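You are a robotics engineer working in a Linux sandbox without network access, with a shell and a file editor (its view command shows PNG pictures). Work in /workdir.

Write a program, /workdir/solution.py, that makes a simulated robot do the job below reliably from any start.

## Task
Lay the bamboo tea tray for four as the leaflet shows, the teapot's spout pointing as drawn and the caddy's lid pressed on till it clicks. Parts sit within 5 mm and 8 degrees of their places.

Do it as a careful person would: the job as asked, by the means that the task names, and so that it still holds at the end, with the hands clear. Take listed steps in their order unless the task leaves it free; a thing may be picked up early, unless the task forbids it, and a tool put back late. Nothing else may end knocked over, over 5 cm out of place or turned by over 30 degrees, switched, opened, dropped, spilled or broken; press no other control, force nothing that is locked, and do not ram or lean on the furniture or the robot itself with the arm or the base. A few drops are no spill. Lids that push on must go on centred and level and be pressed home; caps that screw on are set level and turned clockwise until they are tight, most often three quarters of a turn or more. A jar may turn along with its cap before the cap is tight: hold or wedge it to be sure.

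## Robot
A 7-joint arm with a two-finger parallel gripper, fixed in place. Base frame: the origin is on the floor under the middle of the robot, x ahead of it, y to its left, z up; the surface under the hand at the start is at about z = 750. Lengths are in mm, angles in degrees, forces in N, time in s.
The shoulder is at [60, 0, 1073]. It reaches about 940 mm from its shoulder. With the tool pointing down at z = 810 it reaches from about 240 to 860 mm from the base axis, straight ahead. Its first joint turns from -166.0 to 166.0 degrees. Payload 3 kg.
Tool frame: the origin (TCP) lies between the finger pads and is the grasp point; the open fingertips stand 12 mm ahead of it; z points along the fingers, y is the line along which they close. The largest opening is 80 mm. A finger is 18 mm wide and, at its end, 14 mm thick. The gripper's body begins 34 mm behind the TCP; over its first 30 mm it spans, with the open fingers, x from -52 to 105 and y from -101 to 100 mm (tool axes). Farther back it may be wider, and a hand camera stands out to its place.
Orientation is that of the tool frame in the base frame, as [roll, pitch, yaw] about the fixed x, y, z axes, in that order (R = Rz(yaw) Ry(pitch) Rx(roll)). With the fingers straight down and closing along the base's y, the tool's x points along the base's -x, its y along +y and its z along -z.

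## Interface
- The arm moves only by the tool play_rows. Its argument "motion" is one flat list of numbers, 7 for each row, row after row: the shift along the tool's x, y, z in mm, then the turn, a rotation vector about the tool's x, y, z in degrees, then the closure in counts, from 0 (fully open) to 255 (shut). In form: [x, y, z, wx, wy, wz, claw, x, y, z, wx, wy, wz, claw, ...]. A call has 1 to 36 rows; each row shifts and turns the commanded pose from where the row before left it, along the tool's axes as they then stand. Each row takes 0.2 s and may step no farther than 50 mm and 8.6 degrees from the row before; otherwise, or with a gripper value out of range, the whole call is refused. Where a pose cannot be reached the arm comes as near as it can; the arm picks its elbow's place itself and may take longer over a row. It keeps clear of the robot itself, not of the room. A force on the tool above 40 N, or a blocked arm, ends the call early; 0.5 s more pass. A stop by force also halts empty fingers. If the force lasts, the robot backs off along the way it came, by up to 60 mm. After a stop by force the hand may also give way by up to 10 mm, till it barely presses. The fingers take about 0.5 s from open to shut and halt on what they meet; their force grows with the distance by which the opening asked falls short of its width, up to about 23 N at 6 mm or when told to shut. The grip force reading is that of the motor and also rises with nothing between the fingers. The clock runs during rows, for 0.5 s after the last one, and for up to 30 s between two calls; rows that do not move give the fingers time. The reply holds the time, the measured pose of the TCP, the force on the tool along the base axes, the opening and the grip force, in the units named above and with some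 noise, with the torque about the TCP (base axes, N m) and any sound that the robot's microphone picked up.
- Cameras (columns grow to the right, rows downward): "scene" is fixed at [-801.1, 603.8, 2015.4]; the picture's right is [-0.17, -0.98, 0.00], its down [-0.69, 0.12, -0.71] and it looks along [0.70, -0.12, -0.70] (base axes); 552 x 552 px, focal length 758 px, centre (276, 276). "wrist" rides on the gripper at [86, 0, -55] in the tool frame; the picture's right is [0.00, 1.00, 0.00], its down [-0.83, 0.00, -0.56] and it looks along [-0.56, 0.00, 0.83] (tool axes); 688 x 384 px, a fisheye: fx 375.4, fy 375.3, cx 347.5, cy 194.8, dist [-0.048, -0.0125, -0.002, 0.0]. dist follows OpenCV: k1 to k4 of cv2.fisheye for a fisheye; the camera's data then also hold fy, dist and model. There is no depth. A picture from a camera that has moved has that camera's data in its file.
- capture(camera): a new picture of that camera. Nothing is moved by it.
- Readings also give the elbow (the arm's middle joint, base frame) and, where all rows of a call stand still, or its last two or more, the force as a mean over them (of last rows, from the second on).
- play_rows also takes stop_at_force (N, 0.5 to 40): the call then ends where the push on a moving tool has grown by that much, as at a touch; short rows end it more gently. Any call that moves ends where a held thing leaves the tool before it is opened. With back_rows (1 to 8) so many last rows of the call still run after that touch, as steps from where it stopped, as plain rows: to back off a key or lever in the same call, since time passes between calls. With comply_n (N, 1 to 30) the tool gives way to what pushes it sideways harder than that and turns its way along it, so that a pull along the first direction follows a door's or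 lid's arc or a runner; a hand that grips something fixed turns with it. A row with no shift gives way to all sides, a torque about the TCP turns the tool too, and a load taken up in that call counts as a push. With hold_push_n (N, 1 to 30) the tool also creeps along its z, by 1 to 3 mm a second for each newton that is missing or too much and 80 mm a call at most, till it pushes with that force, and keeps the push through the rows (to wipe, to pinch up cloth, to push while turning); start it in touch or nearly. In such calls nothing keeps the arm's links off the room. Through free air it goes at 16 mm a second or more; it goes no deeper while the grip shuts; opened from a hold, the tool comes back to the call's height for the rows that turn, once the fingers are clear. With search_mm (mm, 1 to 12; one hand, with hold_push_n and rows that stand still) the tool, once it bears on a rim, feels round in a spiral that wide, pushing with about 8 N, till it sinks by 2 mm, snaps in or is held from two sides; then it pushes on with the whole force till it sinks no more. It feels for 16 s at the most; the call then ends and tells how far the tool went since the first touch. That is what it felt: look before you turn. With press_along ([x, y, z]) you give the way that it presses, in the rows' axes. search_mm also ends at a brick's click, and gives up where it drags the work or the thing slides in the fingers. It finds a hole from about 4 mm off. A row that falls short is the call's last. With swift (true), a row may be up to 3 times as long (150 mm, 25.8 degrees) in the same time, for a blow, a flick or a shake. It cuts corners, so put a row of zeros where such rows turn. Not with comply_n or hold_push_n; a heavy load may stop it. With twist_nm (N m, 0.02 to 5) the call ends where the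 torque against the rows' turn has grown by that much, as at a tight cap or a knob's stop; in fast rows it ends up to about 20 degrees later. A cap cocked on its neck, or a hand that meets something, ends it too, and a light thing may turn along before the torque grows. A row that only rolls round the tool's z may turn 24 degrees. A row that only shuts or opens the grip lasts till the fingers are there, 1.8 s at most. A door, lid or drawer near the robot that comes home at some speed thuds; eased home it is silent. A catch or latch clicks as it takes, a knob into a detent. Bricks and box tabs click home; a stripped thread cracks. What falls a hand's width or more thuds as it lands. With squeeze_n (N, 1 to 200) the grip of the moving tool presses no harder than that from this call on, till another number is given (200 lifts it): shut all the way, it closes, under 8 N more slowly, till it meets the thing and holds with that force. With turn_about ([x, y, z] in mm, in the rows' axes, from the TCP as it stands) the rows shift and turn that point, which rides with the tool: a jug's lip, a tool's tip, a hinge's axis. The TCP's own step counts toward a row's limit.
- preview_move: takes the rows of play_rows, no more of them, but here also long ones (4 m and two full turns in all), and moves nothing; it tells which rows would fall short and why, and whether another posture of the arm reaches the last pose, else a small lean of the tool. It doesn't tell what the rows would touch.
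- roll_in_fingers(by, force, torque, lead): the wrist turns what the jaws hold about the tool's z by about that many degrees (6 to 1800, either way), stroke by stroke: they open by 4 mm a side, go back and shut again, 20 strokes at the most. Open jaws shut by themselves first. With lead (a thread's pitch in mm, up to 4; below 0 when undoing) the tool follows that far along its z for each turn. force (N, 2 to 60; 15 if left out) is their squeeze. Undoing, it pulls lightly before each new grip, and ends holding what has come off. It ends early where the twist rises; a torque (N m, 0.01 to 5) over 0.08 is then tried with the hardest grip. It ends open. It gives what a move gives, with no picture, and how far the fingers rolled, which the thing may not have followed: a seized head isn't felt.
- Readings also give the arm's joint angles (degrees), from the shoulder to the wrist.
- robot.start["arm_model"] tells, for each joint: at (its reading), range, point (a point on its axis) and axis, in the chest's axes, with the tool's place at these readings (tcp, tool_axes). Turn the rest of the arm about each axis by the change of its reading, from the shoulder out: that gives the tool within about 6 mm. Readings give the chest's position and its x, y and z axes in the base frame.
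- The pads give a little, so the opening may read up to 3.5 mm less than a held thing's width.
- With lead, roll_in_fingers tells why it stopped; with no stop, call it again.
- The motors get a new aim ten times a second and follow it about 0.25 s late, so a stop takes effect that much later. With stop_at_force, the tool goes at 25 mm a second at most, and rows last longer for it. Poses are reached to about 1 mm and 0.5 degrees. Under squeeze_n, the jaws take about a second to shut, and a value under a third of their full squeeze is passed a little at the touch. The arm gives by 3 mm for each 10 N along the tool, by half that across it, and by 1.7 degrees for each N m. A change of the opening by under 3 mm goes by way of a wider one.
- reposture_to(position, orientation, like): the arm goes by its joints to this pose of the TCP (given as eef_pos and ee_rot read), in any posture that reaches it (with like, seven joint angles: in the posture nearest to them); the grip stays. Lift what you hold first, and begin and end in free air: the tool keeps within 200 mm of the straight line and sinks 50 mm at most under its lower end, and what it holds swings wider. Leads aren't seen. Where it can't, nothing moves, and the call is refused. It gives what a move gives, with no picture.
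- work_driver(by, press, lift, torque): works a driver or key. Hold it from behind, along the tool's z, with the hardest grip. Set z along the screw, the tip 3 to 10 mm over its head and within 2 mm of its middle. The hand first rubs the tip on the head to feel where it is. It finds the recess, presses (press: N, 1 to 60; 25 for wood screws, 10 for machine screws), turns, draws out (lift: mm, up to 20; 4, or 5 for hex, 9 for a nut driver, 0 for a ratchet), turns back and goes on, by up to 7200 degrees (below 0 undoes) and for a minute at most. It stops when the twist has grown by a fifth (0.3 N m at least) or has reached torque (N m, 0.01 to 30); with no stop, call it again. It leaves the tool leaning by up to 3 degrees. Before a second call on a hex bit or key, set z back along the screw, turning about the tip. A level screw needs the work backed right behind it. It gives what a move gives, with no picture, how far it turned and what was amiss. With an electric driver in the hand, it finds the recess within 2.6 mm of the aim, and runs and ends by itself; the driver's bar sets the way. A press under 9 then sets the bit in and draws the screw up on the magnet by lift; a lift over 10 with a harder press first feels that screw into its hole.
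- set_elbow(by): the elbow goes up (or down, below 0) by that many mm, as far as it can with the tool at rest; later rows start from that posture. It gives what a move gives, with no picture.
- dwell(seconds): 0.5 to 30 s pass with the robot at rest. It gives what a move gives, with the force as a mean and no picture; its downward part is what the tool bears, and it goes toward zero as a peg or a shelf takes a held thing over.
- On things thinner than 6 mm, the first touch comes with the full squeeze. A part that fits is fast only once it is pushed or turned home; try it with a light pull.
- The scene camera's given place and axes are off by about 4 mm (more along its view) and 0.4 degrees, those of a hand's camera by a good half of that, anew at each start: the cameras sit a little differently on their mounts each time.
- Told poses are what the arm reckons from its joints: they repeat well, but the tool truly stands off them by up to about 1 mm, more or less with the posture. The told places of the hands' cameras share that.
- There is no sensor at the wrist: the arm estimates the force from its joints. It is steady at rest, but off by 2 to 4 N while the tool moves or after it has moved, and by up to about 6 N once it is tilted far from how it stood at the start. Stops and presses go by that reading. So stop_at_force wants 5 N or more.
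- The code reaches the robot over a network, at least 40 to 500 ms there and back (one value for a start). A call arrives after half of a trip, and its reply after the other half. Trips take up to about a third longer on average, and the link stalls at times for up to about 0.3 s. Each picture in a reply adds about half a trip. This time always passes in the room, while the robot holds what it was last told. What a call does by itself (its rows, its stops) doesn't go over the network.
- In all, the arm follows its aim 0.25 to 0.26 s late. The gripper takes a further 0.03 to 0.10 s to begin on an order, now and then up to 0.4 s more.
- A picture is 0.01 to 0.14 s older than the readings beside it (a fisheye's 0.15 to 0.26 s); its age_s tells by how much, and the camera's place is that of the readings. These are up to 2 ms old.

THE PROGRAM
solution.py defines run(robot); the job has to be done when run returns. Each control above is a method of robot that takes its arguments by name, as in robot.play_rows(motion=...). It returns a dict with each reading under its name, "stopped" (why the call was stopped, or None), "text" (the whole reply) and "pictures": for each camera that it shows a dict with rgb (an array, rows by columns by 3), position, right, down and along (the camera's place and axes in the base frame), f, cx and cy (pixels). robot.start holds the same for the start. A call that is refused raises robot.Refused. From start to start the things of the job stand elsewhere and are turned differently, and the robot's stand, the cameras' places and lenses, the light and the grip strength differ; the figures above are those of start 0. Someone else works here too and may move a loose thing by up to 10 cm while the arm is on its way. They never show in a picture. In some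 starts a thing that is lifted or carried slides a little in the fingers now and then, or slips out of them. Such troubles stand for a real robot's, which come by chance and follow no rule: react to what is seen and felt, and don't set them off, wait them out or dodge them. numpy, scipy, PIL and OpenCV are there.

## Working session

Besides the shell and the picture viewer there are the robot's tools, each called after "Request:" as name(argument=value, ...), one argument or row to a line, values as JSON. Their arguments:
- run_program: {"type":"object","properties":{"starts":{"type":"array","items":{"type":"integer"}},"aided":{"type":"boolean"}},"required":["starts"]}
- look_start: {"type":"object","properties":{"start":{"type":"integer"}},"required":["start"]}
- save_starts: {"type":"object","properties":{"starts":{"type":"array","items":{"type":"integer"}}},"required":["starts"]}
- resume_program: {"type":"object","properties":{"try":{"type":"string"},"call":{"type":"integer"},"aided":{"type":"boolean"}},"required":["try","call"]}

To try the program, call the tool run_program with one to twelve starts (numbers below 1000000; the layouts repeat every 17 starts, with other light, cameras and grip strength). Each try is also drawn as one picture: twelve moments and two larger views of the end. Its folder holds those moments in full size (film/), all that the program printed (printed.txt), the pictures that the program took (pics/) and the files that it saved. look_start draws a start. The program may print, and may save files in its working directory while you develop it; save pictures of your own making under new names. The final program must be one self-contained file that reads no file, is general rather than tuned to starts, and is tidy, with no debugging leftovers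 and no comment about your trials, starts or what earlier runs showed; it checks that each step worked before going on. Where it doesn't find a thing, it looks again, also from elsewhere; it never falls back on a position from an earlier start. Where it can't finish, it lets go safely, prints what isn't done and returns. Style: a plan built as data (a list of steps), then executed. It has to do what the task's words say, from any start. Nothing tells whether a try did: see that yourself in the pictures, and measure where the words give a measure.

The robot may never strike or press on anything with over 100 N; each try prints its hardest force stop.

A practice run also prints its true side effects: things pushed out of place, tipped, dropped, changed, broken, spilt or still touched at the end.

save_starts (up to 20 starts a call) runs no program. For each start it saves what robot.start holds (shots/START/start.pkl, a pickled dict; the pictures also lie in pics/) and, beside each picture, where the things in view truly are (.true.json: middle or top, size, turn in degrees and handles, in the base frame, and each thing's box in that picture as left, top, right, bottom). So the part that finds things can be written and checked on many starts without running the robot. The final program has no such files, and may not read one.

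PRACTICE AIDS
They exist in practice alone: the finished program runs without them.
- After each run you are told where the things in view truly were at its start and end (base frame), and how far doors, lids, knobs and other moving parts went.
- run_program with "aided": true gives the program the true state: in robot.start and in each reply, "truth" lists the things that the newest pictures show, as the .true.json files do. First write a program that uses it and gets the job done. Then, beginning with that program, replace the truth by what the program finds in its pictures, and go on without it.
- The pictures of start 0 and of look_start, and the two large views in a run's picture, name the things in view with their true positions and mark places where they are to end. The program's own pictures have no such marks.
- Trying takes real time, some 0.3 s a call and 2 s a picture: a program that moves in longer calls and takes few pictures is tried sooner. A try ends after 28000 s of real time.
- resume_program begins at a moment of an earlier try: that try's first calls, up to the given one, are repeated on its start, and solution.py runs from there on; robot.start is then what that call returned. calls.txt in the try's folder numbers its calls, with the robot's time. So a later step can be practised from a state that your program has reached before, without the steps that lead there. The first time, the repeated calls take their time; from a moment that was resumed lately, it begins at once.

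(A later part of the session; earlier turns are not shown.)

```bash
cd /workdir && wc -l src/*.py dev/* && cat src/a_data.py src/b_vision.py
```

```text
  207 src/a_data.py
  334 src/b_vision.py
  191 src/c_find.py
  131 src/d_arm.py
  146 src/e_room.py
  358 src/f_job.py
   39 dev/base0.py
   24 dev/cam.py
   20 dev/g1.py
   31 dev/g2.py
   45 dev/g3.py
   24 dev/g4.py
   10 dev/h.py
   24 dev/obs.py
   46 dev/refine.py
    3 dev/sh.sh
   23 dev/sum.py
   60 dev/tail.py
   12 dev/tr.py
   28 dev/v.py
 1756 total
"""Lay the bamboo tea tray for four guests, as its leaflet shows.

Every part is a turned shape whose outline is fitted to the hand camera's pictures; the tray's own pattern
calibrates that camera. PLAN lists the leaflet's steps. Each is looked at before, during and after the move.
Lengths are in mm and angles in degrees; a pose is a 4 x 4 matrix.
"""
import re
from collections import Counter
from dataclasses import dataclass, field, replace
from functools import cached_property, partial
from itertools import product

import cv2
import numpy as np
from scipy.ndimage import gaussian_filter1d, maximum_filter
from scipy.spatial.transform import Rotation

# ---------------------------------------------------------------- the tea set

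TABLE_Z = 750.0
MAT_HEIGHT = 4.0

# Tray frame: origin in the middle of its top, x to the right and y to the back as the leaflet draws it.
TRAY_HALF = (170.0, 110.0)
TRAY_HEIGHT = 32.0
RECESS_DEPTH = 4.0
RECESSES = {  # x, y, radius
    'pot recess': (-98.0, 43.0, 43.2),
    'pitcher recess': (30.0, 48.0, 27.3),
    'caddy recess': (120.0, 48.0, 26.8),
    'recess 1': (-123.0, -64.0, 29.0),
    'recess 2': (-41.0, -64.0, 29.0),
    'recess 3': (41.0, -64.0, 29.0),
    'recess 4': (123.0, -64.0, 29.0),
}


@dataclass(eq=False)
class Kind:
    """A sort of part. Its frame lies in the middle of its foot, z up."""
    name: str
    profile: tuple  # (radius, height, shows as a crease), from the foot up the outside and down the inside
    rim: tuple  # (radius, height) of the circle that shows best from above
    swatch: tuple  # (radius, height) of rings that have the part's colour
    colour: tuple  # brightness, red over green and green over blue, as logarithms against the table
    width: float  # between the fingers
    grip_z: float  # of the TCP over the foot
    grip_r: float = 0.0  # of the TCP from the axis, for a part that is taken by its wall
    grip_roll: float = 0.0  # that lays the outer finger flat on such a wall
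    tubes: tuple = ()  # (radius, centre line in the x-z plane) of spout and handle

    @cached_property
    def shape(self):
        return np.array(self.profile, float)

    @cached_property
    def radius(self):
        return self.shape[:, 0].max()

    @cached_property
    def height(self):
        return self.shape[:, 1].max()

    @cached_property
    def tiers(self):
        """(radius, height) of the upright cylinders that together cover the part's body."""
        corners = {(r, z) for r, z, _ in self.profile}
        return [(r, z) for r, z in corners if sum(r2 >= r and z2 >= z for r2, z2 in corners) == 1]

    @cached_property
    def section(self):
        """The solid's half section, at four cells a millimetre."""
        cells = np.zeros((300, 220), np.uint8)
        cv2.fillPoly(cells, [np.round(self.shape[:, :2] * 4 + (0, 4)).astype(np.int32)], 1)
        return cv2.erode(cells, np.ones((3, 3))) > 0


DISH = Kind('pot dish', ((0, 0, 0), (41.7, 0, 0), (45.5, 16.8, 1), (41.9, 16.8, 1), (30.5, 4.8, 1), (0, 4.8, 0)),
            rim=(45, 17), swatch=((10, 5), (22, 5)), colour=(-0.83, 0.0, -0.01), width=10, grip_z=17.5,
            grip_r=39, grip_roll=12)
TEAPOT = Kind('teapot', ((0, 0, 0), (26.4, 0, 0), (29, 3.3, 0), (37.6, 17.6, 0), (39.2, 24, 0), (37.9, 37.6, 0),
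                         (28.8, 54.3, 0), (27.3, 57.4, 1), (25.2, 57, 1), (25, 4, 0), (0, 4, 0)),
              rim=(25.5, 57), swatch=((35, 43), (32.3, 48)), colour=(-0.54, 0.28, 0.09), width=77, grip_z=30,
              tubes=((5.1, ((-41.1, 29.2), (-51.6, 36.7), (-59.5, 54.1))),
                     (4.0, ((35, 45.9), (52.1, 49.7), (58.6, 48.1), (63, 41.8), (62.7, 33.1), (57.2, 26.6),
                            (40.9, 21.7)))))
INFUSER = Kind('infuser', ((0, 0, 0), (19.6, 0, 0), (24.5, 36.2, 0), (27.8, 36.2, 0), (27.9, 46, 1), (21.3, 45.6, 1),
                           (17.6, 3, 0), (0, 3, 0)),
               rim=(21.5, 46), swatch=((25, 46), (20, 30)), colour=(-0.46, 0.0, -0.01), width=56, grip_z=48)
POT_LID = Kind('teapot lid', ((0, 0, 0), (16, 0, 0), (19, 7.5, 0), (27.7, 7.5, 0), (28.2, 9.9, 0), (18.4, 15.1, 0),
                              (5.7, 17.6, 1), (7.4, 22.3, 0), (7.6, 29.5, 0), (5.5, 31.2, 0), (0, 31.2, 0)),
               rim=(28.2, 8.5), swatch=((23, 12.6), (15, 16)), colour=(-0.57, 0.31, 0.06), width=16, grip_z=31)
PITCHER = Kind('pitcher', ((0, 0, 0), (25.6, 0, 0), (27.6, 6.7, 0), (28.8, 28, 0), (28.3, 60, 0), (27, 62, 0),
                           (25.7, 62, 1), (24, 4, 0), (0, 4, 0)),
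               rim=(27, 62), swatch=((27, 62), (25.5, 54), (28.6, 45)), colour=(-0.06, 0.03, 0.05), width=57, grip_z=48)
STRAINER = Kind('strainer', ((0, 0, 0), (20.2, 0, 0), (25, 9.2, 0), (28.7, 9.2, 0), (29.4, 21, 1), (26.2, 21, 1),
                             (17.4, 3.7, 1), (0, 3.7, 0)),
                rim=(29.3, 21), swatch=((28, 21), (23, 14.7)), colour=(-0.57, 0.19, 0.62), width=59, grip_z=22)
CADDY = Kind('caddy', ((0, 0, 0), (25.1, 0, 0), (25.4, 52, 1), (23.8, 52, 0), (22.1, 62, 1), (0, 62, 0)),
             rim=(22.1, 62), swatch=((25.4, 44), (25.3, 28)), colour=(-0.89, 0.57, 0.02), width=51, grip_z=46)
CADDY_LID = Kind('caddy lid', ((0, 0, 0), (26.9, 0, 0), (26.9, 15.1, 1), (0, 15.1, 0)),
                 rim=(27, 15), swatch=((10, 15.1), (21, 15.1)), colour=(-0.55, 0.62, 0.01), width=55, grip_z=15)
COASTER = Kind('coaster', ((0, 0, 0), (27.6, 0, 0), (28, 12.5, 1), (19.4, 12.5, 1), (16.5, 8.6, 1), (0, 8.6, 0)),
               rim=(28, 12.5), swatch=((24, 12.5), (9, 8.6)), colour=(-0.82, 0.2, 0.15), width=56, grip_z=18)
CUP = Kind('cup', ((0, 0, 0), (14.7, 0, 0), (14.2, 7.5, 0), (22.5, 14.4, 0), (24.9, 33.3, 0), (23.9, 34.4, 0),
                   (22.9, 34.4, 1), (20, 15, 0), (0, 8, 0)),
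           rim=(24, 34), swatch=((22, 29), (23.5, 34.4), (24.1, 27)), colour=(0, 0, 0), width=48, grip_z=30)
GREEN_CUP = replace(CUP, name='green cup', colour=(-0.37, -0.16, 0.12))
WHITE_CUP = replace(CUP, name='white cup', colour=(-0.18, 0.01, 0.03))
BLUE_CUP = replace(CUP, name='blue cup', colour=(-0.65, -0.2, -0.26))
YELLOW_CUP = replace(CUP, name='yellow cup', colour=(-0.52, 0.16, 0.45))

# ---------------------------------------------------------------- the plan


@dataclass(frozen=True)
class Step:
    panel: int  # of the leaflet
    part: str
    kind: Kind
    onto: str  # a recess of the tray, or the part of an earlier step
    rise: float = 0.0  # of the part's foot over the foot of what it stands on
    slack: float = 0.0  # how far it may stand off the middle of that, to be nearer the middle of the recess
    press: bool = False


PLAN = [
    Step(2, 'pot dish', DISH, 'pot recess'),
    Step(3, 'teapot', TEAPOT, 'pot dish', 5.0, 1.5),
    Step(4, 'infuser', INFUSER, 'teapot', 20.5),
    Step(5, 'teapot lid', POT_LID, 'infuser', 38.5, 0.8),
    Step(6, 'caddy', CADDY, 'caddy recess'),
    Step(6, 'pitcher', PITCHER, 'pitcher recess'),
    Step(7, 'caddy lid', CADDY_LID, 'caddy', 51.7, press=True),
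    Step(7, 'strainer', STRAINER, 'pitcher', 53.0),
    Step(8, 'coaster 1', COASTER, 'recess 1'),
    Step(8, 'coaster 2', COASTER, 'recess 2'),
    Step(8, 'coaster 3', COASTER, 'recess 3'),
    Step(8, 'coaster 4', COASTER, 'recess 4'),
    Step(9, 'green cup', GREEN_CUP, 'coaster 1', 9.0, 0.5),
    Step(9, 'white cup', WHITE_CUP, 'coaster 2', 9.0, 0.5),
    Step(9, 'blue cup', BLUE_CUP, 'coaster 3', 9.0, 0.5),
    Step(9, 'yellow cup', YELLOW_CUP, 'coaster 4', 9.0, 0.5),
]
STEP_OF = {step.part: step for step in PLAN}

# ---------------------------------------------------------------- geometry

UP = np.array([0.0, 0.0, 1.0])


def pose(position=(0, 0, 0), turn=(0, 0, 0)):
    """The pose with this position and this rotation vector."""
    result = np.eye(4)
    result[:3, :3] = Rotation.from_rotvec(turn, degrees=True).as_matrix()
    result[:3, 3] = position
    return result


def apply(frame, points):
    return np.asarray(points, float) @ frame[:3, :3].T + frame[:3, 3]


def inverse(frame):
    return np.linalg.inv(frame)


def raised(frame, height):
    return pose((0, 0, height)) @ frame


def turn_of(frame):
    return Rotation.from_matrix(frame[:3, :3]).as_rotvec(degrees=True)


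def bearing(vector):
    return float(np.degrees(np.arctan2(vector[1], vector[0])))


def lean_of(frame):
    return float(np.degrees(np.arccos(np.clip(frame[2, 2], -1, 1))))


def wrap(angle, lowest=-180.0):
    return (angle - lowest) % 360 + lowest


def unit(vectors):
    return vectors / (np.linalg.norm(vectors, axis=-1, keepdims=True) + 1e-12)


def apart(a, b):
    """Level distance between two points."""
    return float(np.hypot(a[0] - b[0], a[1] - b[1]))


def spokes(count):
    angles = np.arange(count) * 2 * np.pi / count
    return np.stack([np.cos(angles), np.sin(angles), np.zeros(count)], 1)


def ground_grid(centre, half, cell):
    """Points of a level rectangle round the centre; rows run along y, columns along x."""
    x, y = np.meshgrid(*(np.arange(-side, side + cell / 2, cell) for side in half))
    return np.stack([x, y, np.zeros_like(x)], -1) + centre


# ---------------------------------------------------------------- pictures

CAMERA_SLANT = 34.2
NOMINAL_MOUNT = pose((85.6, 0, -54.5), (0, -CAMERA_SLANT, 0)) @ pose(turn=(0, 0, 90))
EDGE_STEP = 0.5  # pixels between the samples across an edge
FAINT_EDGE = 0.035  # change of log colour per pixel that counts as half an edge


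def hand_boxes(opening):
    """Corner points of the convex pieces of the hand that its camera sees, in the tool frame."""
    gap = opening / 2
    pieces = [list(product((-20, 20), (y, y + 34), (-34, -50))) for y in range(-102, 102, 34)]
    for side in (-1, 1):
        def slab(half, inner, outer, z):
            return list(product((-half, half), (side * (gap + inner), side * (gap + outer)), (z,)))
        pieces.append(slab(10, -1, 15, 13) + slab(10, -1, 16, -8))
        pieces.append(slab(10, 0, 16, -5) + slab(12, 8, 29, -22) + slab(12, 8, 29, -36))
    return pieces


class View:
    """A picture of the hand camera, and that camera's pose (axes: right, down, along)."""

    def __init__(self, picture, tool, opening, mount=None):
        self.rgb = cv2.GaussianBlur(np.asarray(picture['rgb'], np.float32), (0, 0), 0.8)
        self.focal = np.array([picture['f'], picture['fy']])
        self.centre = np.array([picture['cx'], picture['cy']])
        self.fisheye = np.array(picture['dist'])
        self.tool = tool
        self.frame = tool @ (NOMINAL_MOUNT if mount is None else mount)
        self.free = np.zeros(self.rgb.shape[:2], np.uint8)
        self.free[3:-3, 3:-3] = 1
        rows, columns = np.indices(self.free.shape)
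        self.free[np.hypot(columns - self.centre[0], rows - self.centre[1]) > 0.95 * self.focal[0]] = 0
        for corners in hand_boxes(opening):
            hull = cv2.convexHull(self.project(apply(tool, corners)).astype(np.int32))
            cv2.fillConvexPoly(self.free, hull, 0)

    @property
    def eye(self):
        return self.frame[:3, 3]

    def project(self, points):
        local = (points - self.eye) @ self.frame[:3, :3]
        off_axis = np.hypot(local[..., 0], local[..., 1]) + 1e-9
        angle = np.minimum(np.arctan2(off_axis, local[..., 2]), 1.5)
        scale = angle * np.polyval([*self.fisheye[::-1], 1], angle * angle) / off_axis
        return local[..., :2] * scale[..., None] * self.focal + self.centre

    @staticmethod
    def sample(image, pixels, how=cv2.INTER_LINEAR):
        if pixels.ndim == 2:
            return View.sample(image, pixels[:, None], how)[:, 0]
        if pixels.size == 0:
            return np.zeros(pixels.shape[:2] + image.shape[2:], image.dtype)
        return cv2.remap(image, np.clip(pixels, -9, 9999).astype(np.float32), None, how)

    def shows(self, pixels):
        return self.sample(self.free, pixels, cv2.INTER_NEAREST) > 0

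    @cached_property
    def tone(self):
        return np.log(self.rgb + 16)

    @cached_property
    def white(self):
        """The tone of the table: that of the brighter among the pale pixels."""
        tones = self.tone[self.free > 0][::7]
        pale = tones[(abs(tones[:, 0] - tones[:, 1] + 0.05) < 0.2) & (abs(tones[:, 1] - tones[:, 2] + 0.1) < 0.2)]
        tones = pale if len(pale) > 200 else tones
        return np.median(tones[tones[:, 1] >= np.percentile(tones[:, 1], 40)], 0)

    @cached_property
    def yellow(self):
        yellow = self.tone @ np.float32([0.4, 0.6, -1])
        return yellow - np.percentile(yellow, 20)

    @cached_property
    def slopes(self):
        """Per pixel, summed over the colours: the gradient's xx, xy and yy products."""
        level = 32 * (cv2.GaussianBlur(self.rgb, (0, 0), 8) + 16)
        dx, dy = cv2.Scharr(self.rgb, -1, 1, 0) / level, cv2.Scharr(self.rgb, -1, 0, 1) / level
        return np.stack([(dx * dx).sum(2), (dx * dy).sum(2), (dy * dy).sum(2)], -1)

    def edges(self, points, tangents, reach):
        """Look for edges up to `reach` pixels to either side of the outline points that the picture shows.

        Gives those points, their pixels of travel across the edge per millimetre of shift, and for each a row of
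        edge strengths (0 to 1) with the offsets at which they lie.
        """
        pixels = self.project(points)
        seen = self.shows(pixels)
        points, tangents, pixels = points[seen], tangents[seen], pixels[seen]
        along = unit(self.project(points + 0.1 * tangents) - pixels)
        across = np.stack([along[:, 1], -along[:, 0]], 1)
        gain = np.stack([((self.project(points + 0.1 * axis) - pixels) * across).sum(1) * 10 for axis in np.eye(3)], 1)
        offsets = np.arange(-round(reach / EDGE_STEP), round(reach / EDGE_STEP) + 1) * EDGE_STEP
        line = pixels[:, None] + offsets[:, None] * across[:, None]
        xx, xy, yy = np.moveaxis(self.sample(self.slopes, line, cv2.INTER_CUBIC), -1, 0)
        nx, ny = across[:, :1], across[:, 1:]
        power = np.maximum(xx * nx * nx + 2 * xy * nx * ny + yy * ny * ny, 0)
        askew = np.maximum(xx + yy - power, 0)
        size = np.sqrt(power)
        before, after = np.roll(size, 1, 1), np.roll(size, -1, 1)
        peak = (size > before) & (size >= after) & self.shows(line)
        peak[:, [0, -1]] = False
        strength = peak * power / (power + 8 * askew + FAINT_EDGE ** 2)
        between = 0.5 * (after - before) / np.maximum(2 * size - before - after, 1e-9)
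        return points, gain, strength, offsets + EDGE_STEP * np.clip(between, -0.5, 0.5)


# ---------------------------------------------------------------- outlines


def hidden(kind, points, eye, start=1.0, length=90.0, pace=0.75):
    """Which points the part's own solid hides from the eye; all in the part's frame."""
    rays = points[:, None] + unit(eye - points)[:, None] * np.arange(start, length, pace)[:, None]
    rows = np.clip(rays[..., 2] * 4 + 4.5, 0, kind.section.shape[0] - 1).astype(int)
    columns = np.minimum(np.hypot(rays[..., 0], rays[..., 1]) * 4 + 0.5, kind.section.shape[1] - 1).astype(int)
    return kind.section[rows, columns].any(1)


def tube_lines(kind, pace=2.0):
    """Points along the middle of the spout and the handle, with their directions and radii."""
    points, directions, radii = [], [], []
    for radius, line in kind.tubes:
        corners = np.insert(np.array(line, float), 1, 0, axis=1)
        for a, b in zip(corners, corners[1:]):
            for share in np.arange(0, 1, pace / np.linalg.norm(b - a)):
                points.append(a + share * (b - a))
                directions.append(unit(b - a))
                radii.append(radius)
    return np.reshape(points, (-1, 3)), np.reshape(directions, (-1, 3)), np.array(radii)


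def body_outline(kind, eye):
    """Points and tangents of the silhouette and creases that show from the eye, in the part's frame."""
    r, z, crease = kind.shape.T
    dr, dz = np.diff(r), np.diff(z)
    out = spokes(60)
    facing = dz[:, None] * (out @ eye - r[:-1, None]) - (dr * (eye[2] - z[:-1]))[:, None] > 0
    points, tangents = [], []
    for k in range(1, len(r) - 1):
        convex = dr[k - 1] * dz[k] > dz[k - 1] * dr[k]
        edge = (convex & (facing[k - 1] != facing[k])) | (facing[k - 1] & facing[k] & (crease[k] > 0))
        points.append(out[edge] * r[k] + UP * z[k])
        tangents.append(out[edge][:, [1, 0, 2]] * (-1, 1, 0))
    for k in np.flatnonzero(dz > 3):
        cosine = (r[k] + dr[k] * (eye[2] - z[k]) / dz[k]) / (np.hypot(*eye[:2]) + 1e-6)
        if abs(cosine) < 1:
            shares = np.arange(1.5, dz[k], 3)[:, None] / dz[k]
            for angle in np.arctan2(eye[1], eye[0]) + np.arccos(cosine) * np.array([-1, 1]):
                side = np.array([np.cos(angle), np.sin(angle), 0])
                points.append(side * (r[k] + shares * dr[k]) + UP * (z[k] + shares * dz[k]))
                tangents.append(np.tile(unit(side * dr[k] + UP * dz[k]), (len(shares), 1)))
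    points, tangents = np.vstack(points), np.vstack(tangents)
    seen = ~hidden(kind, points, eye)
    return points[seen], tangents[seen]


def tube_outline(kind, eye):
    """The same for spout and handle, leaving out what is seen end on."""
    middle, directions, radii = tube_lines(kind)
    aside = np.cross(directions, unit(eye - middle))
    points = np.vstack([middle + side * unit(aside) * radii[:, None] for side in (1, -1)])
    seen = np.tile(np.linalg.norm(aside, axis=1) > 0.4, 2) & ~hidden(kind, points, eye)
    return points[seen], np.tile(directions, (2, 1))[seen]


def part_outline(kind, eye):
    return tuple(np.vstack(rows) for rows in zip(body_outline(kind, eye), tube_outline(kind, eye)))


def tray_outline(eye):
    """Points and tangents of the slots, and of those edges of the tray's top whose wall is out of sight."""
    rims = [(np.array([x, y, 0]) + radius * spokes(40), spokes(40)) for x, y, radius in RECESSES.values()]
    for side, (axis, other) in product((-1, 1), ((0, 1), (1, 0))):
        line = np.zeros((24, 3))
        line[:, axis] = side * TRAY_HALF[axis]
        line[:, other] = np.linspace(-0.95, 0.95, 24) * TRAY_HALF[other]
        rims.append((line, np.tile(-side * np.eye(3)[axis], (24, 1))))
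    points, towards_wood = (np.vstack(rows) for rows in zip(*rims))
    clean = ((eye - points) * towards_wood).sum(1) > 0
    slots = np.array([(x + side, y, 0) for x in np.linspace(-150, 150, 25) for side in (-1.5, 1.5) for y in (-21, -13)])
    return (np.vstack([points[clean], slots]),
            np.vstack([np.cross(UP, towards_wood[clean]), np.tile([0.0, 1.0, 0.0], (len(slots), 1))]))


def unobstructed(points, eye, others):
    """Which points none of the other parts hides from the eye."""
    clear = np.ones(len(points), bool)
    for other in others:
        into = inverse(other.pose)
        local, local_eye = apply(into, points), apply(into, eye)
        rays = unit(local_eye - local)
        to_middle = UP * other.kind.height / 2 - local
        ahead = (to_middle * rays).sum(1)
        bound = np.hypot(other.kind.radius, other.kind.height / 2)
        near = (np.linalg.norm(to_middle - ahead[:, None] * rays, axis=1) < bound) & (ahead > -bound)
        if near.any():
            entry = local[near] + rays[near] * np.maximum(ahead[near] - bound, 0)[:, None]
            clear[near] &= ~hidden(other.kind, entry, local_eye, length=2 * bound, pace=1.0)
    return clear


# ---------------------------------------------------------------- fitting


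def twist_gain(points, gain, frame):
    """Pixels of edge travel per millimetre of shift along, and per degree of turn about, the frame's axes."""
    turning = np.radians(np.cross(points - frame[:3, 3], gain))
    return np.hstack([gain @ frame[:3, :3], turning @ frame[:3, :3]])


def nearest_edges(strength, offsets, travel, width):
    pull = strength * np.exp(-0.5 * ((offsets - travel[:, None]) / width) ** 2)
    best = (np.arange(len(pull)), pull.argmax(1))
    return pull[best], offsets[best]


def settle(gain, strength, offsets, change, expected, spread, widths):
    """The change of parameters that draws an outline onto its nearest edges, and each point's support then."""
    stiffness = np.diag(1 / np.square(spread))
    for width in widths:
        weight, target = nearest_edges(strength, offsets, gain @ change, width)
        weighted = gain.T * weight / 2
        change = np.linalg.solve(weighted @ gain + stiffness, weighted @ target + stiffness @ expected)
    return change, nearest_edges(strength, offsets, gain @ change, widths[-1])[0]


def best_trial(gain, strength, trials, width):
    """Of the trial changes, the one that lays the outline on most edges."""
    response = np.minimum(gaussian_filter1d(strength, width / EDGE_STEP, axis=1) * width / EDGE_STEP * 2.5, 1)
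    response[:, [0, -1]] = 0
    columns = np.rint(trials @ gain.T / EDGE_STEP).astype(int) + response.shape[1] // 2
    return trials[response[np.arange(len(gain)), np.clip(columns, 0, response.shape[1] - 1)].sum(1).argmax()]


def outline_edges(view, outline, frame, reach, others=()):
    points, tangents = outline(apply(inverse(frame), view.eye))
    points, tangents = apply(frame, points), tangents @ frame[:3, :3].T
    clear = unobstructed(points, view.eye, others)
    return view.edges(points[clear], tangents[clear], reach)


def trial_grid(*spans):
    """All combinations of six (half range, step) spans; None holds a parameter still."""
    axes = [[0.0] if span is None else np.arange(-span[0], span[0] + 1e-6, span[1]) for span in spans]
    return np.array(list(product(*axes, *[[0.0]] * (6 - len(spans)))))


def fit_pose(views, outline, guess, spread, trials=None, others=(), pivot=None):
    """Fit an outline to the views. Gives its pose and the share of it that lies on edges.

    The pose shifts along and turns about the axes of the pivot (by default its own), each by about its spread.
    """
    frame = guess if pivot is None else pivot
    offset = inverse(frame) @ guess
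    total, support = np.zeros(6), 0.0
    scale = max(view.focal[0] / np.linalg.norm(view.eye - guess[:3, 3]) for view in views)
    for coarse in [True] * (trials is not None) + [False, False]:
        reach = 4 + (1.6 * scale * np.abs(trials).max() if coarse else 0)
        found = [outline_edges(view, outline, frame @ offset, reach, others) for view in views]
        points, gain, strength, offsets = (np.concatenate(rows) for rows in zip(*found))
        if len(points) < 25:
            return guess, 0.0
        gain = twist_gain(points, gain, frame)
        width = max(1.0, 0.4 * scale)
        change = best_trial(gain, strength, trials, width) if coarse else np.zeros(6)
        change, support = settle(gain, strength, offsets, change, -total, spread, width * np.array([1.5, 1.2, 1, 1]))
        total += change
        frame = frame @ pose(change[:3], change[3:])
    return frame @ offset, float(support.mean())


# ---------------------------------------------------------------- finding the tray

TRAY_SEEN = 0.55  # least share of the tray's outline that must lie on edges


def fit_tray(views, guess, others=()):
    trials = trial_grid((10, 1), (10, 1), None, None, None, (3, 0.5))
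    return fit_pose(views, tray_outline, guess, (20, 20, 1.5, 0.01, 0.01, 10), trials, others)


def tray_guesses(view):
    """The likeliest rough poses of the tray, from the pattern of its yellow wood."""
    cell = 5.0
    grid = ground_grid(UP * (TABLE_Z + TRAY_HEIGHT), (950, 950), cell)
    pixels = view.project(grid)
    wood = np.clip((view.sample(view.yellow, pixels) - 0.33) / 0.1, -1, 1) * view.shows(pixels)
    patch = ground_grid(np.zeros(3), (225, 225), cell)
    guesses = []
    for yaw in range(0, 360, 3):
        x, y, _ = np.moveaxis(apply(pose(turn=(0, 0, -yaw)), patch), -1, 0)
        outside = np.maximum(abs(x) - TRAY_HALF[0], abs(y) - TRAY_HALF[1])
        pattern = np.select([outside < 0, outside < 15], [1.0, -1.0]).astype(np.float32)
        for cx, cy, radius in RECESSES.values():
            pattern[np.hypot(x - cx, y - cy) < radius] = -1.5
        match = cv2.filter2D(wood, -1, pattern, borderType=cv2.BORDER_CONSTANT)
        guesses.append((float(match.max()), pose(grid[np.unravel_index(match.argmax(), match.shape)], (0, 0, yaw))))
    scores = np.array([score for score, _ in guesses])
    peaks = np.flatnonzero(scores == maximum_filter(scores, 9, mode='wrap'))
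    return [guesses[k][1] for k in sorted(peaks, key=lambda k: -scores[k])[:4]]


def find_tray(view, others=()):
    """The tray's pose if the view shows it, else None."""
    tray, support = max((fit_tray([view], guess, others) for guess in tray_guesses(view)), key=lambda fit: fit[1])
    middles = apply(tray, [(x, y, 0) for x, y, _ in RECESSES.values()])
    return tray if support > TRAY_SEEN and view.shows(view.project(middles)).sum() >= 4 else None


def calibrate(views, tray, mount):
    """Fit the tray's pose and the camera's pose on the hand together, from views all round the tray."""
    spread = np.array([10, 10, 0.02, 0.03, 0.03, 3, 1, 1, 2, 0.15, 0.15, 0.15])
    tray = raised(tray, TABLE_Z + TRAY_HEIGHT - tray[2, 3])
    total = np.zeros(12)
    for width in (4.0, 2.0, 1.2, 1.0):
        found = []
        for view in views:
            view.frame = view.tool @ mount
            points, gain, strength, offsets = outline_edges(view, tray_outline, tray, 3 * width)
            gain = np.hstack([twist_gain(points, gain, tray), -twist_gain(points, gain, view.frame)])
            found.append((gain, strength, offsets))
        gain, strength, offsets = (np.concatenate(rows) for rows in zip(*found))
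        change, support = settle(gain, strength, offsets, np.zeros(12), -total, spread, [width] * 5)
        total += change
        tray, mount = tray @ pose(change[:3], change[3:6]), mount @ pose(change[6:9], change[9:])
    for view in views:
        view.frame = view.tool @ mount
    return tray, mount, float(support.mean())
```

```bash
cd /workdir && cat src/c_find.py src/d_arm.py
```

```text
# ---------------------------------------------------------------- finding the parts

PART_SEEN = 0.3  # least merit of a part that is really there


@dataclass(eq=False)
class Part:
    kind: Kind
    pose: np.ndarray
    support: float = 0.0  # the share of its outline that lay on edges
    merit: float = 0.0  # that, less the doubt about its colour

    @property
    def foot(self):
        return self.pose[:3, 3]

    @property
    def middle(self):
        return apply(self.pose, UP * self.kind.height / 2)


def best_views(views, point, count=4):
    showing = [view for view in views if view.shows(view.project(point + 12 * spokes(4))).all()]
    return sorted(showing, key=lambda view: np.linalg.norm(view.eye - point))[:count]


def colour_of(part, views, others=()):
    """Brightness, red over green and green over blue of the part's swatches, against the table."""
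    rings = np.vstack([spokes(24) * r + UP * z for r, z in part.kind.swatch])
    tones = []
    for view in views:
        points = apply(part.pose, rings[~hidden(part.kind, rings, apply(inverse(part.pose), view.eye), start=2.0)])
        pixels = view.project(points[unobstructed(points, view.eye, others)])
        tones.append(view.sample(view.tone, pixels[view.shows(pixels)]) - view.white)
    red, green, blue = np.vstack(tones).T
    return np.median([(red + green + blue) / 3, red - green, green - blue], axis=1) if len(red) else np.full(3, 9.0)


def colour_doubt(kind, colour):
    """0 for a colour that suits the kind, growing as it strays. Glare and shade change strength more than hue."""
    hue = np.array(kind.colour[1:])
    strength = np.clip(colour[1:] @ hue / (hue @ hue + 1e-6), 0.55, 1.5)
    stray = np.linalg.norm(colour[1:] - strength * hue)
    return 2 * max(stray - 0.06, 0) + 0.3 * max(abs(colour[0] - kind.colour[0]) - 0.45, 0)


def spout_turned(kind, frame, views, others, trust):
    """The frame turned about its axis till spout and handle lie on clay-coloured pixels, the right way round.

    From in line with them the two look alike; `trust` is the evidence it takes to overrule the frame as given.
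    """
    line = tube_lines(kind)[0]
    line = line[np.hypot(line[:, 0], line[:, 1]) > kind.radius + 6]
    yaws = np.arange(0, 360, 2)
    points = np.array([apply(frame @ pose(turn=(0, 0, yaw)), line) for yaw in yaws])
    scores = np.zeros(len(yaws))
    for view in views:
        pixels = view.project(points)
        tone = view.sample(view.tone, pixels) - view.white
        redness = tone[..., 0] - tone[..., 1] - 0.4 * np.maximum(tone[..., 1] - tone[..., 2], 0)
        scores += (np.clip(redness - 0.1, -0.1, 0.1) * view.shows(pixels)).sum(1)
    best = yaws[gaussian_filter1d(scores, 1.5, mode='wrap').argmax()]
    fits = [fit_pose(views, partial(tube_outline, kind), frame @ pose(turn=(0, 0, yaw)), (0.2, 0.2, 0.2, 0.01, 0.01, 5),
                     trial_grid(*[None] * 5, (8, 0.5)), others) for yaw in (0, best, best + 180)]
    return max(fits, key=lambda fit: fit[1] + trust * (fit[0][:3, 0] @ frame[:3, 0] > 0.95))[0]


def fit_part(kind, guess, views, others=(), span=4.0, rise=0.05, trust=0.25):
    """The part of this kind that the views show within `span` of the guess, and within about `rise` of its height."""
    views = best_views(views, apply(guess, UP * kind.height / 2))
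    if not views:
        return Part(kind, guess)
    trials = trial_grid((span, 0.5), (span, 0.5), (2, 2) if rise > 1 else None)
    found, support = fit_pose(views, partial(body_outline, kind), guess, (10, 10, rise, 0.01, 0.01, 0.01), trials, others)
    if kind.tubes and support > 0.25:
        found = spout_turned(kind, found, views, others, trust)
    part = Part(kind, found, support)
    part.merit = support - colour_doubt(kind, colour_of(part, views, others))
    return part


def level_edges(views, grid):
    """The edges that the views agree on in a level grid, as complex numbers at twice the angle of their normals."""
    flow, count = np.zeros(grid.shape[:2], np.complex64), np.zeros(grid.shape[:2], np.float32)
    for view in views:
        pixels = view.project(grid)
        flat = view.sample(view.tone, pixels)
        dx, dy = cv2.Scharr(flat, -1, 1, 0) / 32, cv2.Scharr(flat, -1, 0, 1) / 32
        xx, xy, yy = (dx * dx).sum(2), (dx * dy).sum(2), (dy * dy).sum(2)
        weight = view.shows(pixels) * unit(view.eye - grid)[..., 2] ** 4
        flow += weight * (xx - yy + 2j * xy) / (xx + yy + (1.5 * FAINT_EDGE) ** 2)
        count += weight
    return flow / (count + 0.15)


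def trace(flow, weight, normal):
    """How well a figure, given by the weights and normal angles of its cells, lies on edges at each place."""
    figure = weight * np.exp(2j * normal) / weight.sum()
    return sum(cv2.filter2D(part(flow).copy(), -1, part(figure).copy(), borderType=cv2.BORDER_CONSTANT)
               for part in (np.real, np.imag))


def rim_spots(rim, views, grid, cell):
    """Places on the grid of feet over which the views show a level circle like this rim, the clearest first."""
    radius, height = rim
    x, y, _ = np.moveaxis(ground_grid(0, [cell * np.ceil(radius / cell + 3)] * 2, cell), -1, 0)
    ring = np.exp(-0.5 * ((np.hypot(x, y) - radius) / 1.3) ** 2)
    score = trace(level_edges(views, grid + UP * height), ring, np.arctan2(y, x))
    peaks = (score == maximum_filter(score, 7)) & (score > 0.12)
    return grid[peaks][np.argsort(-score[peaks])]


def find_parts(wanted, views, area, half, known=(), tray=None):
    """Search a level rectangle of feet for parts of the wanted kinds, leaving out known parts and the tray."""
    cell = 2.0
    grid = apply(area, ground_grid(0, half, cell))
    spots = {rim: rim_spots(rim, views, grid, cell) for rim in {kind.rim for kind in wanted}}

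    def vacant(kind, foot, parts):
        if tray is not None and (abs(apply(inverse(tray), foot)[:2]) < np.add(TRAY_HALF, 10)).all():
            return False
        return all(apart(foot, part.foot) > 0.75 * (kind.radius + part.kind.radius) for part in parts)

    candidates = []
    for kind in dict.fromkeys(wanted):
        rough = [Part(kind, pose(foot)) for foot in spots[kind.rim] if vacant(kind, foot, known)][:45]
        rough = [part for part in rough
                 if colour_doubt(kind, colour_of(part, best_views(views, part.middle) or views)) < 0.3]
        candidates += [fit_part(kind, part.pose, views, known, rise=1.5, trust=0)
                       for part in rough[:12 + 2 * wanted.count(kind)]]
    found, missing = [], list(wanted)
    for part in sorted(candidates, key=lambda part: -part.merit):
        if part.merit > PART_SEEN and part.kind in missing and vacant(part.kind, part.foot, found):
            found.append(part)
            missing.remove(part.kind)
    return found


# ---------------------------------------------------------------- what else stands on the table

MAT_HALF = (125.0, 170.0)
MAT_RIM_HEIGHT = 11.0
LEAFLET_HALF_WIDTH = 210.0
LEAFLET_LENGTH = 307.0
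LEAFLET_SLOPE = 60.0
LEAFLET_TRAYS = (((72, 18), (178, 18), (178, 86), (72, 86)), ((-87, 42), (17, 25), (36, 67), (-69, 80)),
                 ((-197, 216), (-121, 203), (-106, 235), (-185, 248)))  # its three drawings in full colour


def find_mats(views, area, half):
    """Poses of the rimmed mats on which the parts are laid out."""
    cell = 2.5
    grid = apply(area, ground_grid(UP * (TABLE_Z + MAT_RIM_HEIGHT - area[2, 3]), half, cell))
    flow = level_edges(views, grid)
    patch = ground_grid(0, (220, 220), cell)
    yaws, scores = np.arange(-12, 12.5, 1.0), []
    for yaw in yaws:
        x, y = np.moveaxis(abs(apply(pose(turn=(0, 0, -yaw)), patch)[..., :2]) - MAT_HALF, -1, 0)
        rim = np.exp(-0.5 * ((np.maximum(x, y) + 3) / 2.5) ** 2)
        scores.append(trace(flow, rim, np.radians(yaw + 90 * (y > x))))
    best = np.max(scores, 0)
    peaks = (best == maximum_filter(best, 161)) & (best > 0.4)
    return [pose(place, (0, 0, bearing(area[:3, 0]) + yaw))
            for place, yaw in zip(grid[peaks], yaws[np.argmax(scores, 0)[peaks]])]


def find_leaflet(views, tray):
    """The leaflet's pose (x along its lower edge, z out of its face), from the trays drawn on it."""
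    sheet = ground_grid(np.array([0, 130, 0]), (200, 120), 13).reshape(-1, 3)
    drawn = np.array([any(cv2.pointPolygonTest(np.float32(corners), (x, y), False) > 0 for corners in LEAFLET_TRAYS)
                      for x, y, _ in sheet])
    used = (sheet[:, 1] < 105) | ((sheet[:, 0] < -90) & (sheet[:, 1] > 180))
    sheet, pattern = sheet[used], drawn[used] - drawn[used].mean()

    def standing(x, y, yaw):
        return tray @ pose((x, y, -TRAY_HEIGHT), (0, 0, yaw)) @ pose(turn=(LEAFLET_SLOPE, 0, 0))

    best = np.array([0.0, 230.0, 0.0])
    for spans in (((168, 14), (98, 14), (20, 5)), ((12, 3), (12, 3), (4, 1))):
        trials = best + trial_grid(*spans)[:, :3]
        points = np.array([apply(standing(*trial), sheet) for trial in trials])
        votes, count = np.zeros((2,) + points.shape[:2])
        for view in views:
            pixels = view.project(points)
            shown = view.shows(pixels)
            votes += shown * (np.clip(view.sample(view.yellow, pixels), 0.1, 0.35) - 0.2)
            count += shown
        best = trials[(votes / (count + 0.5) @ pattern).argmax()]
    return standing(*best)


# ---------------------------------------------------------------- the arm

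FULL_OPENING = 80.0
FINGERS_DOWN = pose(turn=(0, 180, 0))
MAX_ROWS = 36


def hand_pose(position, heading, tilt=0.0):
    """Fingers down, the camera looking towards the heading; tilt leans the fingers that way too."""
    return pose(position, (0, 0, heading)) @ pose(turn=(0, -tilt, 0)) @ FINGERS_DOWN


def heading_of(tool):
    return bearing(tool[:3, 1]) - 90


def look_pose(target, heading, tilt, distance):
    """The hand pose that shows the target in the middle of what the fingers leave free of the picture."""
    tool = hand_pose((0, 0, 0), heading, tilt)
    return pose(target - apply(tool @ NOMINAL_MOUNT, distance * unit(np.array([0, -0.12, 1])))) @ tool


class Arm:
    """Moves in poses of the base frame, and keeps the latest readings."""

    def __init__(self, robot):
        self.robot = robot
        self.shoulder = np.add(robot.start['chest position'], robot.start['arm_model']['point'][0])
        self.claw = 0.0
        self.clicks = 0
        self.rests = []
        self.note(robot.start)
        self.aim = self.tool

    def note(self, reply):
        self.reply = reply
        self.tool = pose(reply['eef_pos'], Rotation.from_euler('xyz', reply['ee_rot'], True).as_rotvec(True))
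        self.opening = reply['opening']
        self.clicks += bool(re.search('heard:.*(snap|click)', reply['text']))
        return reply

    @property
    def position(self):
        return self.tool[:3, 3]

    def outward(self, point):
        return bearing(point[:2] - self.shoulder[:2])

    def high_pose(self, heading, tilt=0.0):
        """An easy pose well over everything on the table."""
        return hand_pose(apply(pose(self.shoulder, (0, 0, heading)), (430, 0, 10)), heading, tilt)

    def stretch(self, tool):
        """Distance from the shoulder to the wrist at this pose."""
        x, y, z = apply(inverse(tool), self.shoulder)
        return float(np.hypot(z + 207, np.hypot(x, y) - 88))

    def twist(self, tool):
        """How far the last joint turns the hand from looking outward."""
        return wrap(heading_of(tool) - self.outward(tool[:3, 3]), -135)

    def reaches(self, tool, spare=0.0):
        return 235 + spare < self.stretch(tool) < 716 - 2 * spare and -112 + spare < self.twist(tool) < 202 - spare

    def path(self, start, goal, pace):
        """Poses, a row apart, that ease along a straight line and turn the hand the way its joint allows."""
        a, b = start[:3, 3], goal[:3, 3]
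        swing = self.twist(goal) - self.twist(start) + wrap(self.outward(b) - self.outward(a))
        lean = turn_of(inverse(pose(turn=(0, 0, swing)) @ start) @ goal)
        count = int(np.ceil(max(np.linalg.norm(b - a) / pace, (abs(swing) + np.linalg.norm(lean)) / 8.3, 0.1)))
        speeds = np.convolve(np.ones(count), np.ones(min(count, 3)))
        upright = pose(-a) @ start
        return [pose(a + share * (b - a), (0, 0, share * swing)) @ upright @ pose(turn=share * lean)
                for share in np.cumsum(speeds) / speeds.sum()]

    def play(self, poses, **options):
        """Go through the poses. False if the call was stopped."""
        line, rows = [self.aim, *poses], []
        for start, goal in zip(line, poses):
            shift = inverse(start) @ goal
            rows += [*shift[:3, 3], *turn_of(shift), self.claw]
        reply = self.note(self.robot.play_rows(motion=[float(value) for value in rows], **options))
        if not reply['stopped']:
            self.aim = poses[-1]
        elif "on the row's line" in reply['text']:
            passed = [tool for start, goal in zip(line, poses) for tool in self.path(start, goal, 0.2)]
            self.aim = min(passed, key=lambda tool: np.linalg.norm(tool[:3, 3] - self.position))
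        else:
            self.aim, self.rests = self.tool, []
        return not reply['stopped']

    def move(self, *goals, pace=45.0, rest=False, **options):
        """Go through the goals, at so many millimetres a row; `rest` is for a halt in free air. False if stopped."""
        poses = [self.aim]
        for goal in goals:
            poses += self.path(poses[-1], goal, pace)
        poses = poses[1:] + poses[-1:] * rest
        arrived = all(self.play(poses[k:k + MAX_ROWS], **options) for k in range(0, len(poses), MAX_ROWS))
        if arrived and rest:
            self.reckon()
        return arrived

    def reckon(self):
        """Rows are relative, so errors would add up: lay the aims of the latest halts over the poses measured there."""
        marks = np.vstack([np.zeros(3), 100 * np.eye(3)])
        latest = apply(self.aim, marks), apply(self.tool, marks)
        self.rests = self.rests[-11:] * bool(abs(np.subtract(*latest)).max() < 2) + [latest]
        aimed, measured = (np.vstack(rows) for rows in zip(*self.rests))
        turn = Rotation.align_vectors(measured - measured.mean(0), aimed - aimed.mean(0))[0]
        fix = pose(measured.mean(0), turn.as_rotvec(True)) @ pose(-aimed.mean(0))
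        self.aim = fix @ self.aim
        self.rests = [(apply(fix, aimed), measured) for aimed, measured in self.rests]

    def set_opening(self, opening):
        """The fingers go to this opening with the next move."""
        self.claw = float(np.clip(255 * (1 - opening / FULL_OPENING), 0, 255))

    def fingers(self, opening):
        self.set_opening(opening)
        self.play([self.aim] * 2)

    @property
    def contorted(self):
        return abs(self.reply['joint angles'][2]) > 50

    def straighten(self):
        """Bring the elbow back over the line from shoulder to hand. For a high pose only."""
        like = [self.outward(self.position), -15, 0, 135, 0, 60, 0]
        angles = Rotation.from_matrix(self.aim[:3, :3]).as_euler('xyz', True)
        self.note(self.robot.reposture_to(position=self.aim[:3, 3].tolist(), orientation=angles.tolist(), like=like))
        self.aim, self.rests = self.tool, []
```

```bash
cd /workdir && cat src/e_room.py
```

```text
# ---------------------------------------------------------------- keeping clear

PAD_CENTRE = 6.0  # ahead of the TCP
FINGER_TIP = 12.0


def hand_points(opening):
    """Points on those sides of the fingers and of the rest of the hand that could meet something."""
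    gap = opening / 2
    fingers = [(x, side * (gap + y), z) for side in (-1, 1) for x in (-9, 0, 9)
               for y, z in ((0, 12), (7, 12), (14, 12), (15, -6), (21, -14), (27, -22))]
    body = [(x, y, z) for y in np.linspace(-101, 101, 21)
            for x, z in ((-22, -35), (0, -35), (22, -35), (-31, -62), (31, -62), (-32, -100), (32, -100))]
    body += product((-52, -38), (-30, -15, 0, 15, 30), (-38, -70))
    body += product((70, 84, 98, 110), (-18, 0, 18), (-40, -80))
    body += [58 * spoke + UP * z for spoke in spokes(12) for z in (-115, -170, -230, -290)]
    return np.array(fingers, float), np.array(body, float)


def part_points(kind):
    """Points on the underside of a part, in its own frame."""
    rings = [r * spokes(12) + UP * z for r, z, _ in kind.profile[1:kind.shape[:, 0].argmax() + 1]]
    line, _, radii = tube_lines(kind, 8.0)
    return np.vstack(rings + [line - UP * radii[:, None]])


def gap_to_block(aside, above):
    """Distance from an upright block, given the distances from its side and its top; below 0 inside."""
    return np.hypot(np.maximum(aside, 0), np.maximum(above, 0)) + np.minimum(np.maximum(aside, above), 0)


@dataclass
class Room:
    """What is known of the things on the table."""
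    tray: np.ndarray
    leaflet: np.ndarray
    mats: list = field(default_factory=list)
    loose: list = field(default_factory=list)
    laid: dict = field(default_factory=dict)

    def parts(self, but=None):
        return [part for part in (*self.loose, *self.laid.values()) if part is not but]

    def missing(self):
        """The kinds of the parts whose whereabouts are not known, one entry for each part."""
        return list((Counter(step.kind for step in PLAN) - Counter(part.kind for part in self.parts())).elements())

    def move_tray(self, tray):
        for part in self.laid.values():
            part.pose = tray @ inverse(self.tray) @ part.pose
        self.tray = tray

    def floor_at(self, point):
        """Height of the tray's top, a mat or the table, whichever lies under the point."""
        def over(frame, half):
            return (abs(apply(inverse(frame), point)[:2]) < half).all()
        if over(self.tray, TRAY_HALF):
            return self.tray[2, 3]
        return TABLE_Z + MAT_HEIGHT * any(over(mat, MAT_HALF) for mat in self.mats)

    def clearance(self, points, but=None, tray=True):
        """The least distance of the points from the leaflet, the mats' rims, the tray and the parts."""
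        x, y, z = apply(inverse(self.leaflet), points).T
        gaps = [gap_to_block(np.maximum(abs(x) - LEAFLET_HALF_WIDTH, y - LEAFLET_LENGTH), z) - 4]
        for mat in self.mats:
            local = apply(inverse(mat), points)
            gaps.append(gap_to_block(abs((abs(local[:, :2]) - MAT_HALF).max(1) + 4) - 5, 3 * local[:, 2]))
        if tray:
            local = apply(inverse(self.tray), points)
            gaps.append(gap_to_block((abs(local[:, :2]) - TRAY_HALF).max(1), local[:, 2]))
        for part in self.parts(but):
            aside = np.linalg.norm(points[:, :2] - part.middle[:2], axis=1)
            if aside.min() < 130:
                gaps += [gap_to_block(aside - r, points[:, 2] - part.foot[2] - z) for r, z in part.kind.tiers]
                line, _, radii = tube_lines(part.kind, 8.0)
                gaps += [gap_to_block(np.linalg.norm(points[:, :2] - at[:2], axis=1) - r, points[:, 2] - at[2] - r)
                         for at, r in zip(apply(part.pose, line), radii)]
        return float(np.min(gaps))

    def hand_clearance(self, tool, opening, part=None):
        """The clearance of the hand at a part that it takes or sets down."""
        fingers, body = (apply(tool, points) for points in hand_points(opening))
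        on_tray = self.floor_at(tool[:3, 3]) > TABLE_Z + MAT_RIM_HEIGHT
        return min(self.clearance(fingers, part, tray=not on_tray), self.clearance(body, part),
                   body[:, 2].min() - TABLE_Z - MAT_HEIGHT)

    def place_of(self, step):
        """The pose that the step's part is to have; the tray's x is that of the teapot with its spout to the left."""
        if step.onto in RECESSES:
            x, y, _ = RECESSES[step.onto]
            return self.tray @ pose((x, y, -RECESS_DEPTH))
        base, lowest = self.laid[step.onto], step
        while lowest.onto not in RECESSES:
            lowest = STEP_OF[lowest.onto]
        inward = (self.place_of(lowest)[:3, 3] - base.foot) * (1, 1, 0)
        inward = unit(inward) * min(np.linalg.norm(inward), step.slack)
        return pose(base.foot + inward + UP * step.rise, (0, 0, bearing(self.tray[:3, 0])))


def spread_for(kind):
    """The opening with which the fingers come to a part and leave it."""
    return min(kind.width + 12, FULL_OPENING)


def grip_pose(part, heading, tilt, side=1):
    """The hand pose that holds an upright part; `side` picks the wall of one that is taken by its wall."""
    kind = part.kind
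    level = hand_pose(part.foot, heading)
    dip = PAD_CENTRE * np.cos(np.radians(tilt)) + 9 * np.sin(np.radians(abs(tilt)))
    pads = apply(level, (0, side * kind.grip_r, 12 - kind.grip_z - dip))
    return hand_pose(pads, heading, tilt) @ pose(turn=(side * kind.grip_roll, 0, 0)) @ pose((0, 0, -PAD_CENTRE))


def choose_release(arm, room, kind, held, place, spare=0.0):
    """The best hand pose, or None, that sets a part down on its place, held as it is."""
    options = []
    for yaw in [0] if kind.tubes else range(0, 360, 10):
        tool = place @ pose(turn=(0, 0, yaw)) @ inverse(held)
        if arm.reaches(tool, spare):
            gap = room.hand_clearance(tool, spread_for(kind) - 4)
            options.append((min(gap, 4) * 3 + min(gap, 14) - abs(arm.twist(tool)) / 40, tool))
    return max(options, key=lambda option: option[0], default=(0, None))[1]


def choose_grip(arm, room, part, place):
    """(heading, tilt, side) of the reachable grip that keeps best clear of other things, or None."""
    kind = part.kind
    options = []
    for turn, tilt, side in product(np.arange(0, 360, 7.5), (10, *range(0, -50, -5)), (1, -1) if kind.grip_r else (1,)):
        grip = (bearing(part.pose[:3, 0]) + turn, tilt, side)
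        tool = grip_pose(part, *grip)
        off_spout = abs(wrap(2 * turn)) / 2 if kind.tubes else 0
        if off_spout <= 45 and arm.reaches(tool, 1):
            cost = abs(tilt) / 2.5 + off_spout / 10 + abs(arm.twist(tool)) / 60 + max(arm.stretch(tool) - 700, 0) / 2
            options.append((cost, grip, tool))
    best = (-np.inf, None)
    for cost, grip, tool in sorted(options, key=lambda option: option[0]):
        if 27 - cost < best[0]:
            break
        gap = room.hand_clearance(tool, spread_for(kind), part)
        merit = min(gap, 3) * 5 + min(gap, 12) - cost
        if merit > best[0] and choose_release(arm, room, kind, inverse(tool) @ part.pose, place, 5) is not None:
            best = (merit, grip)
    return best[1]
```

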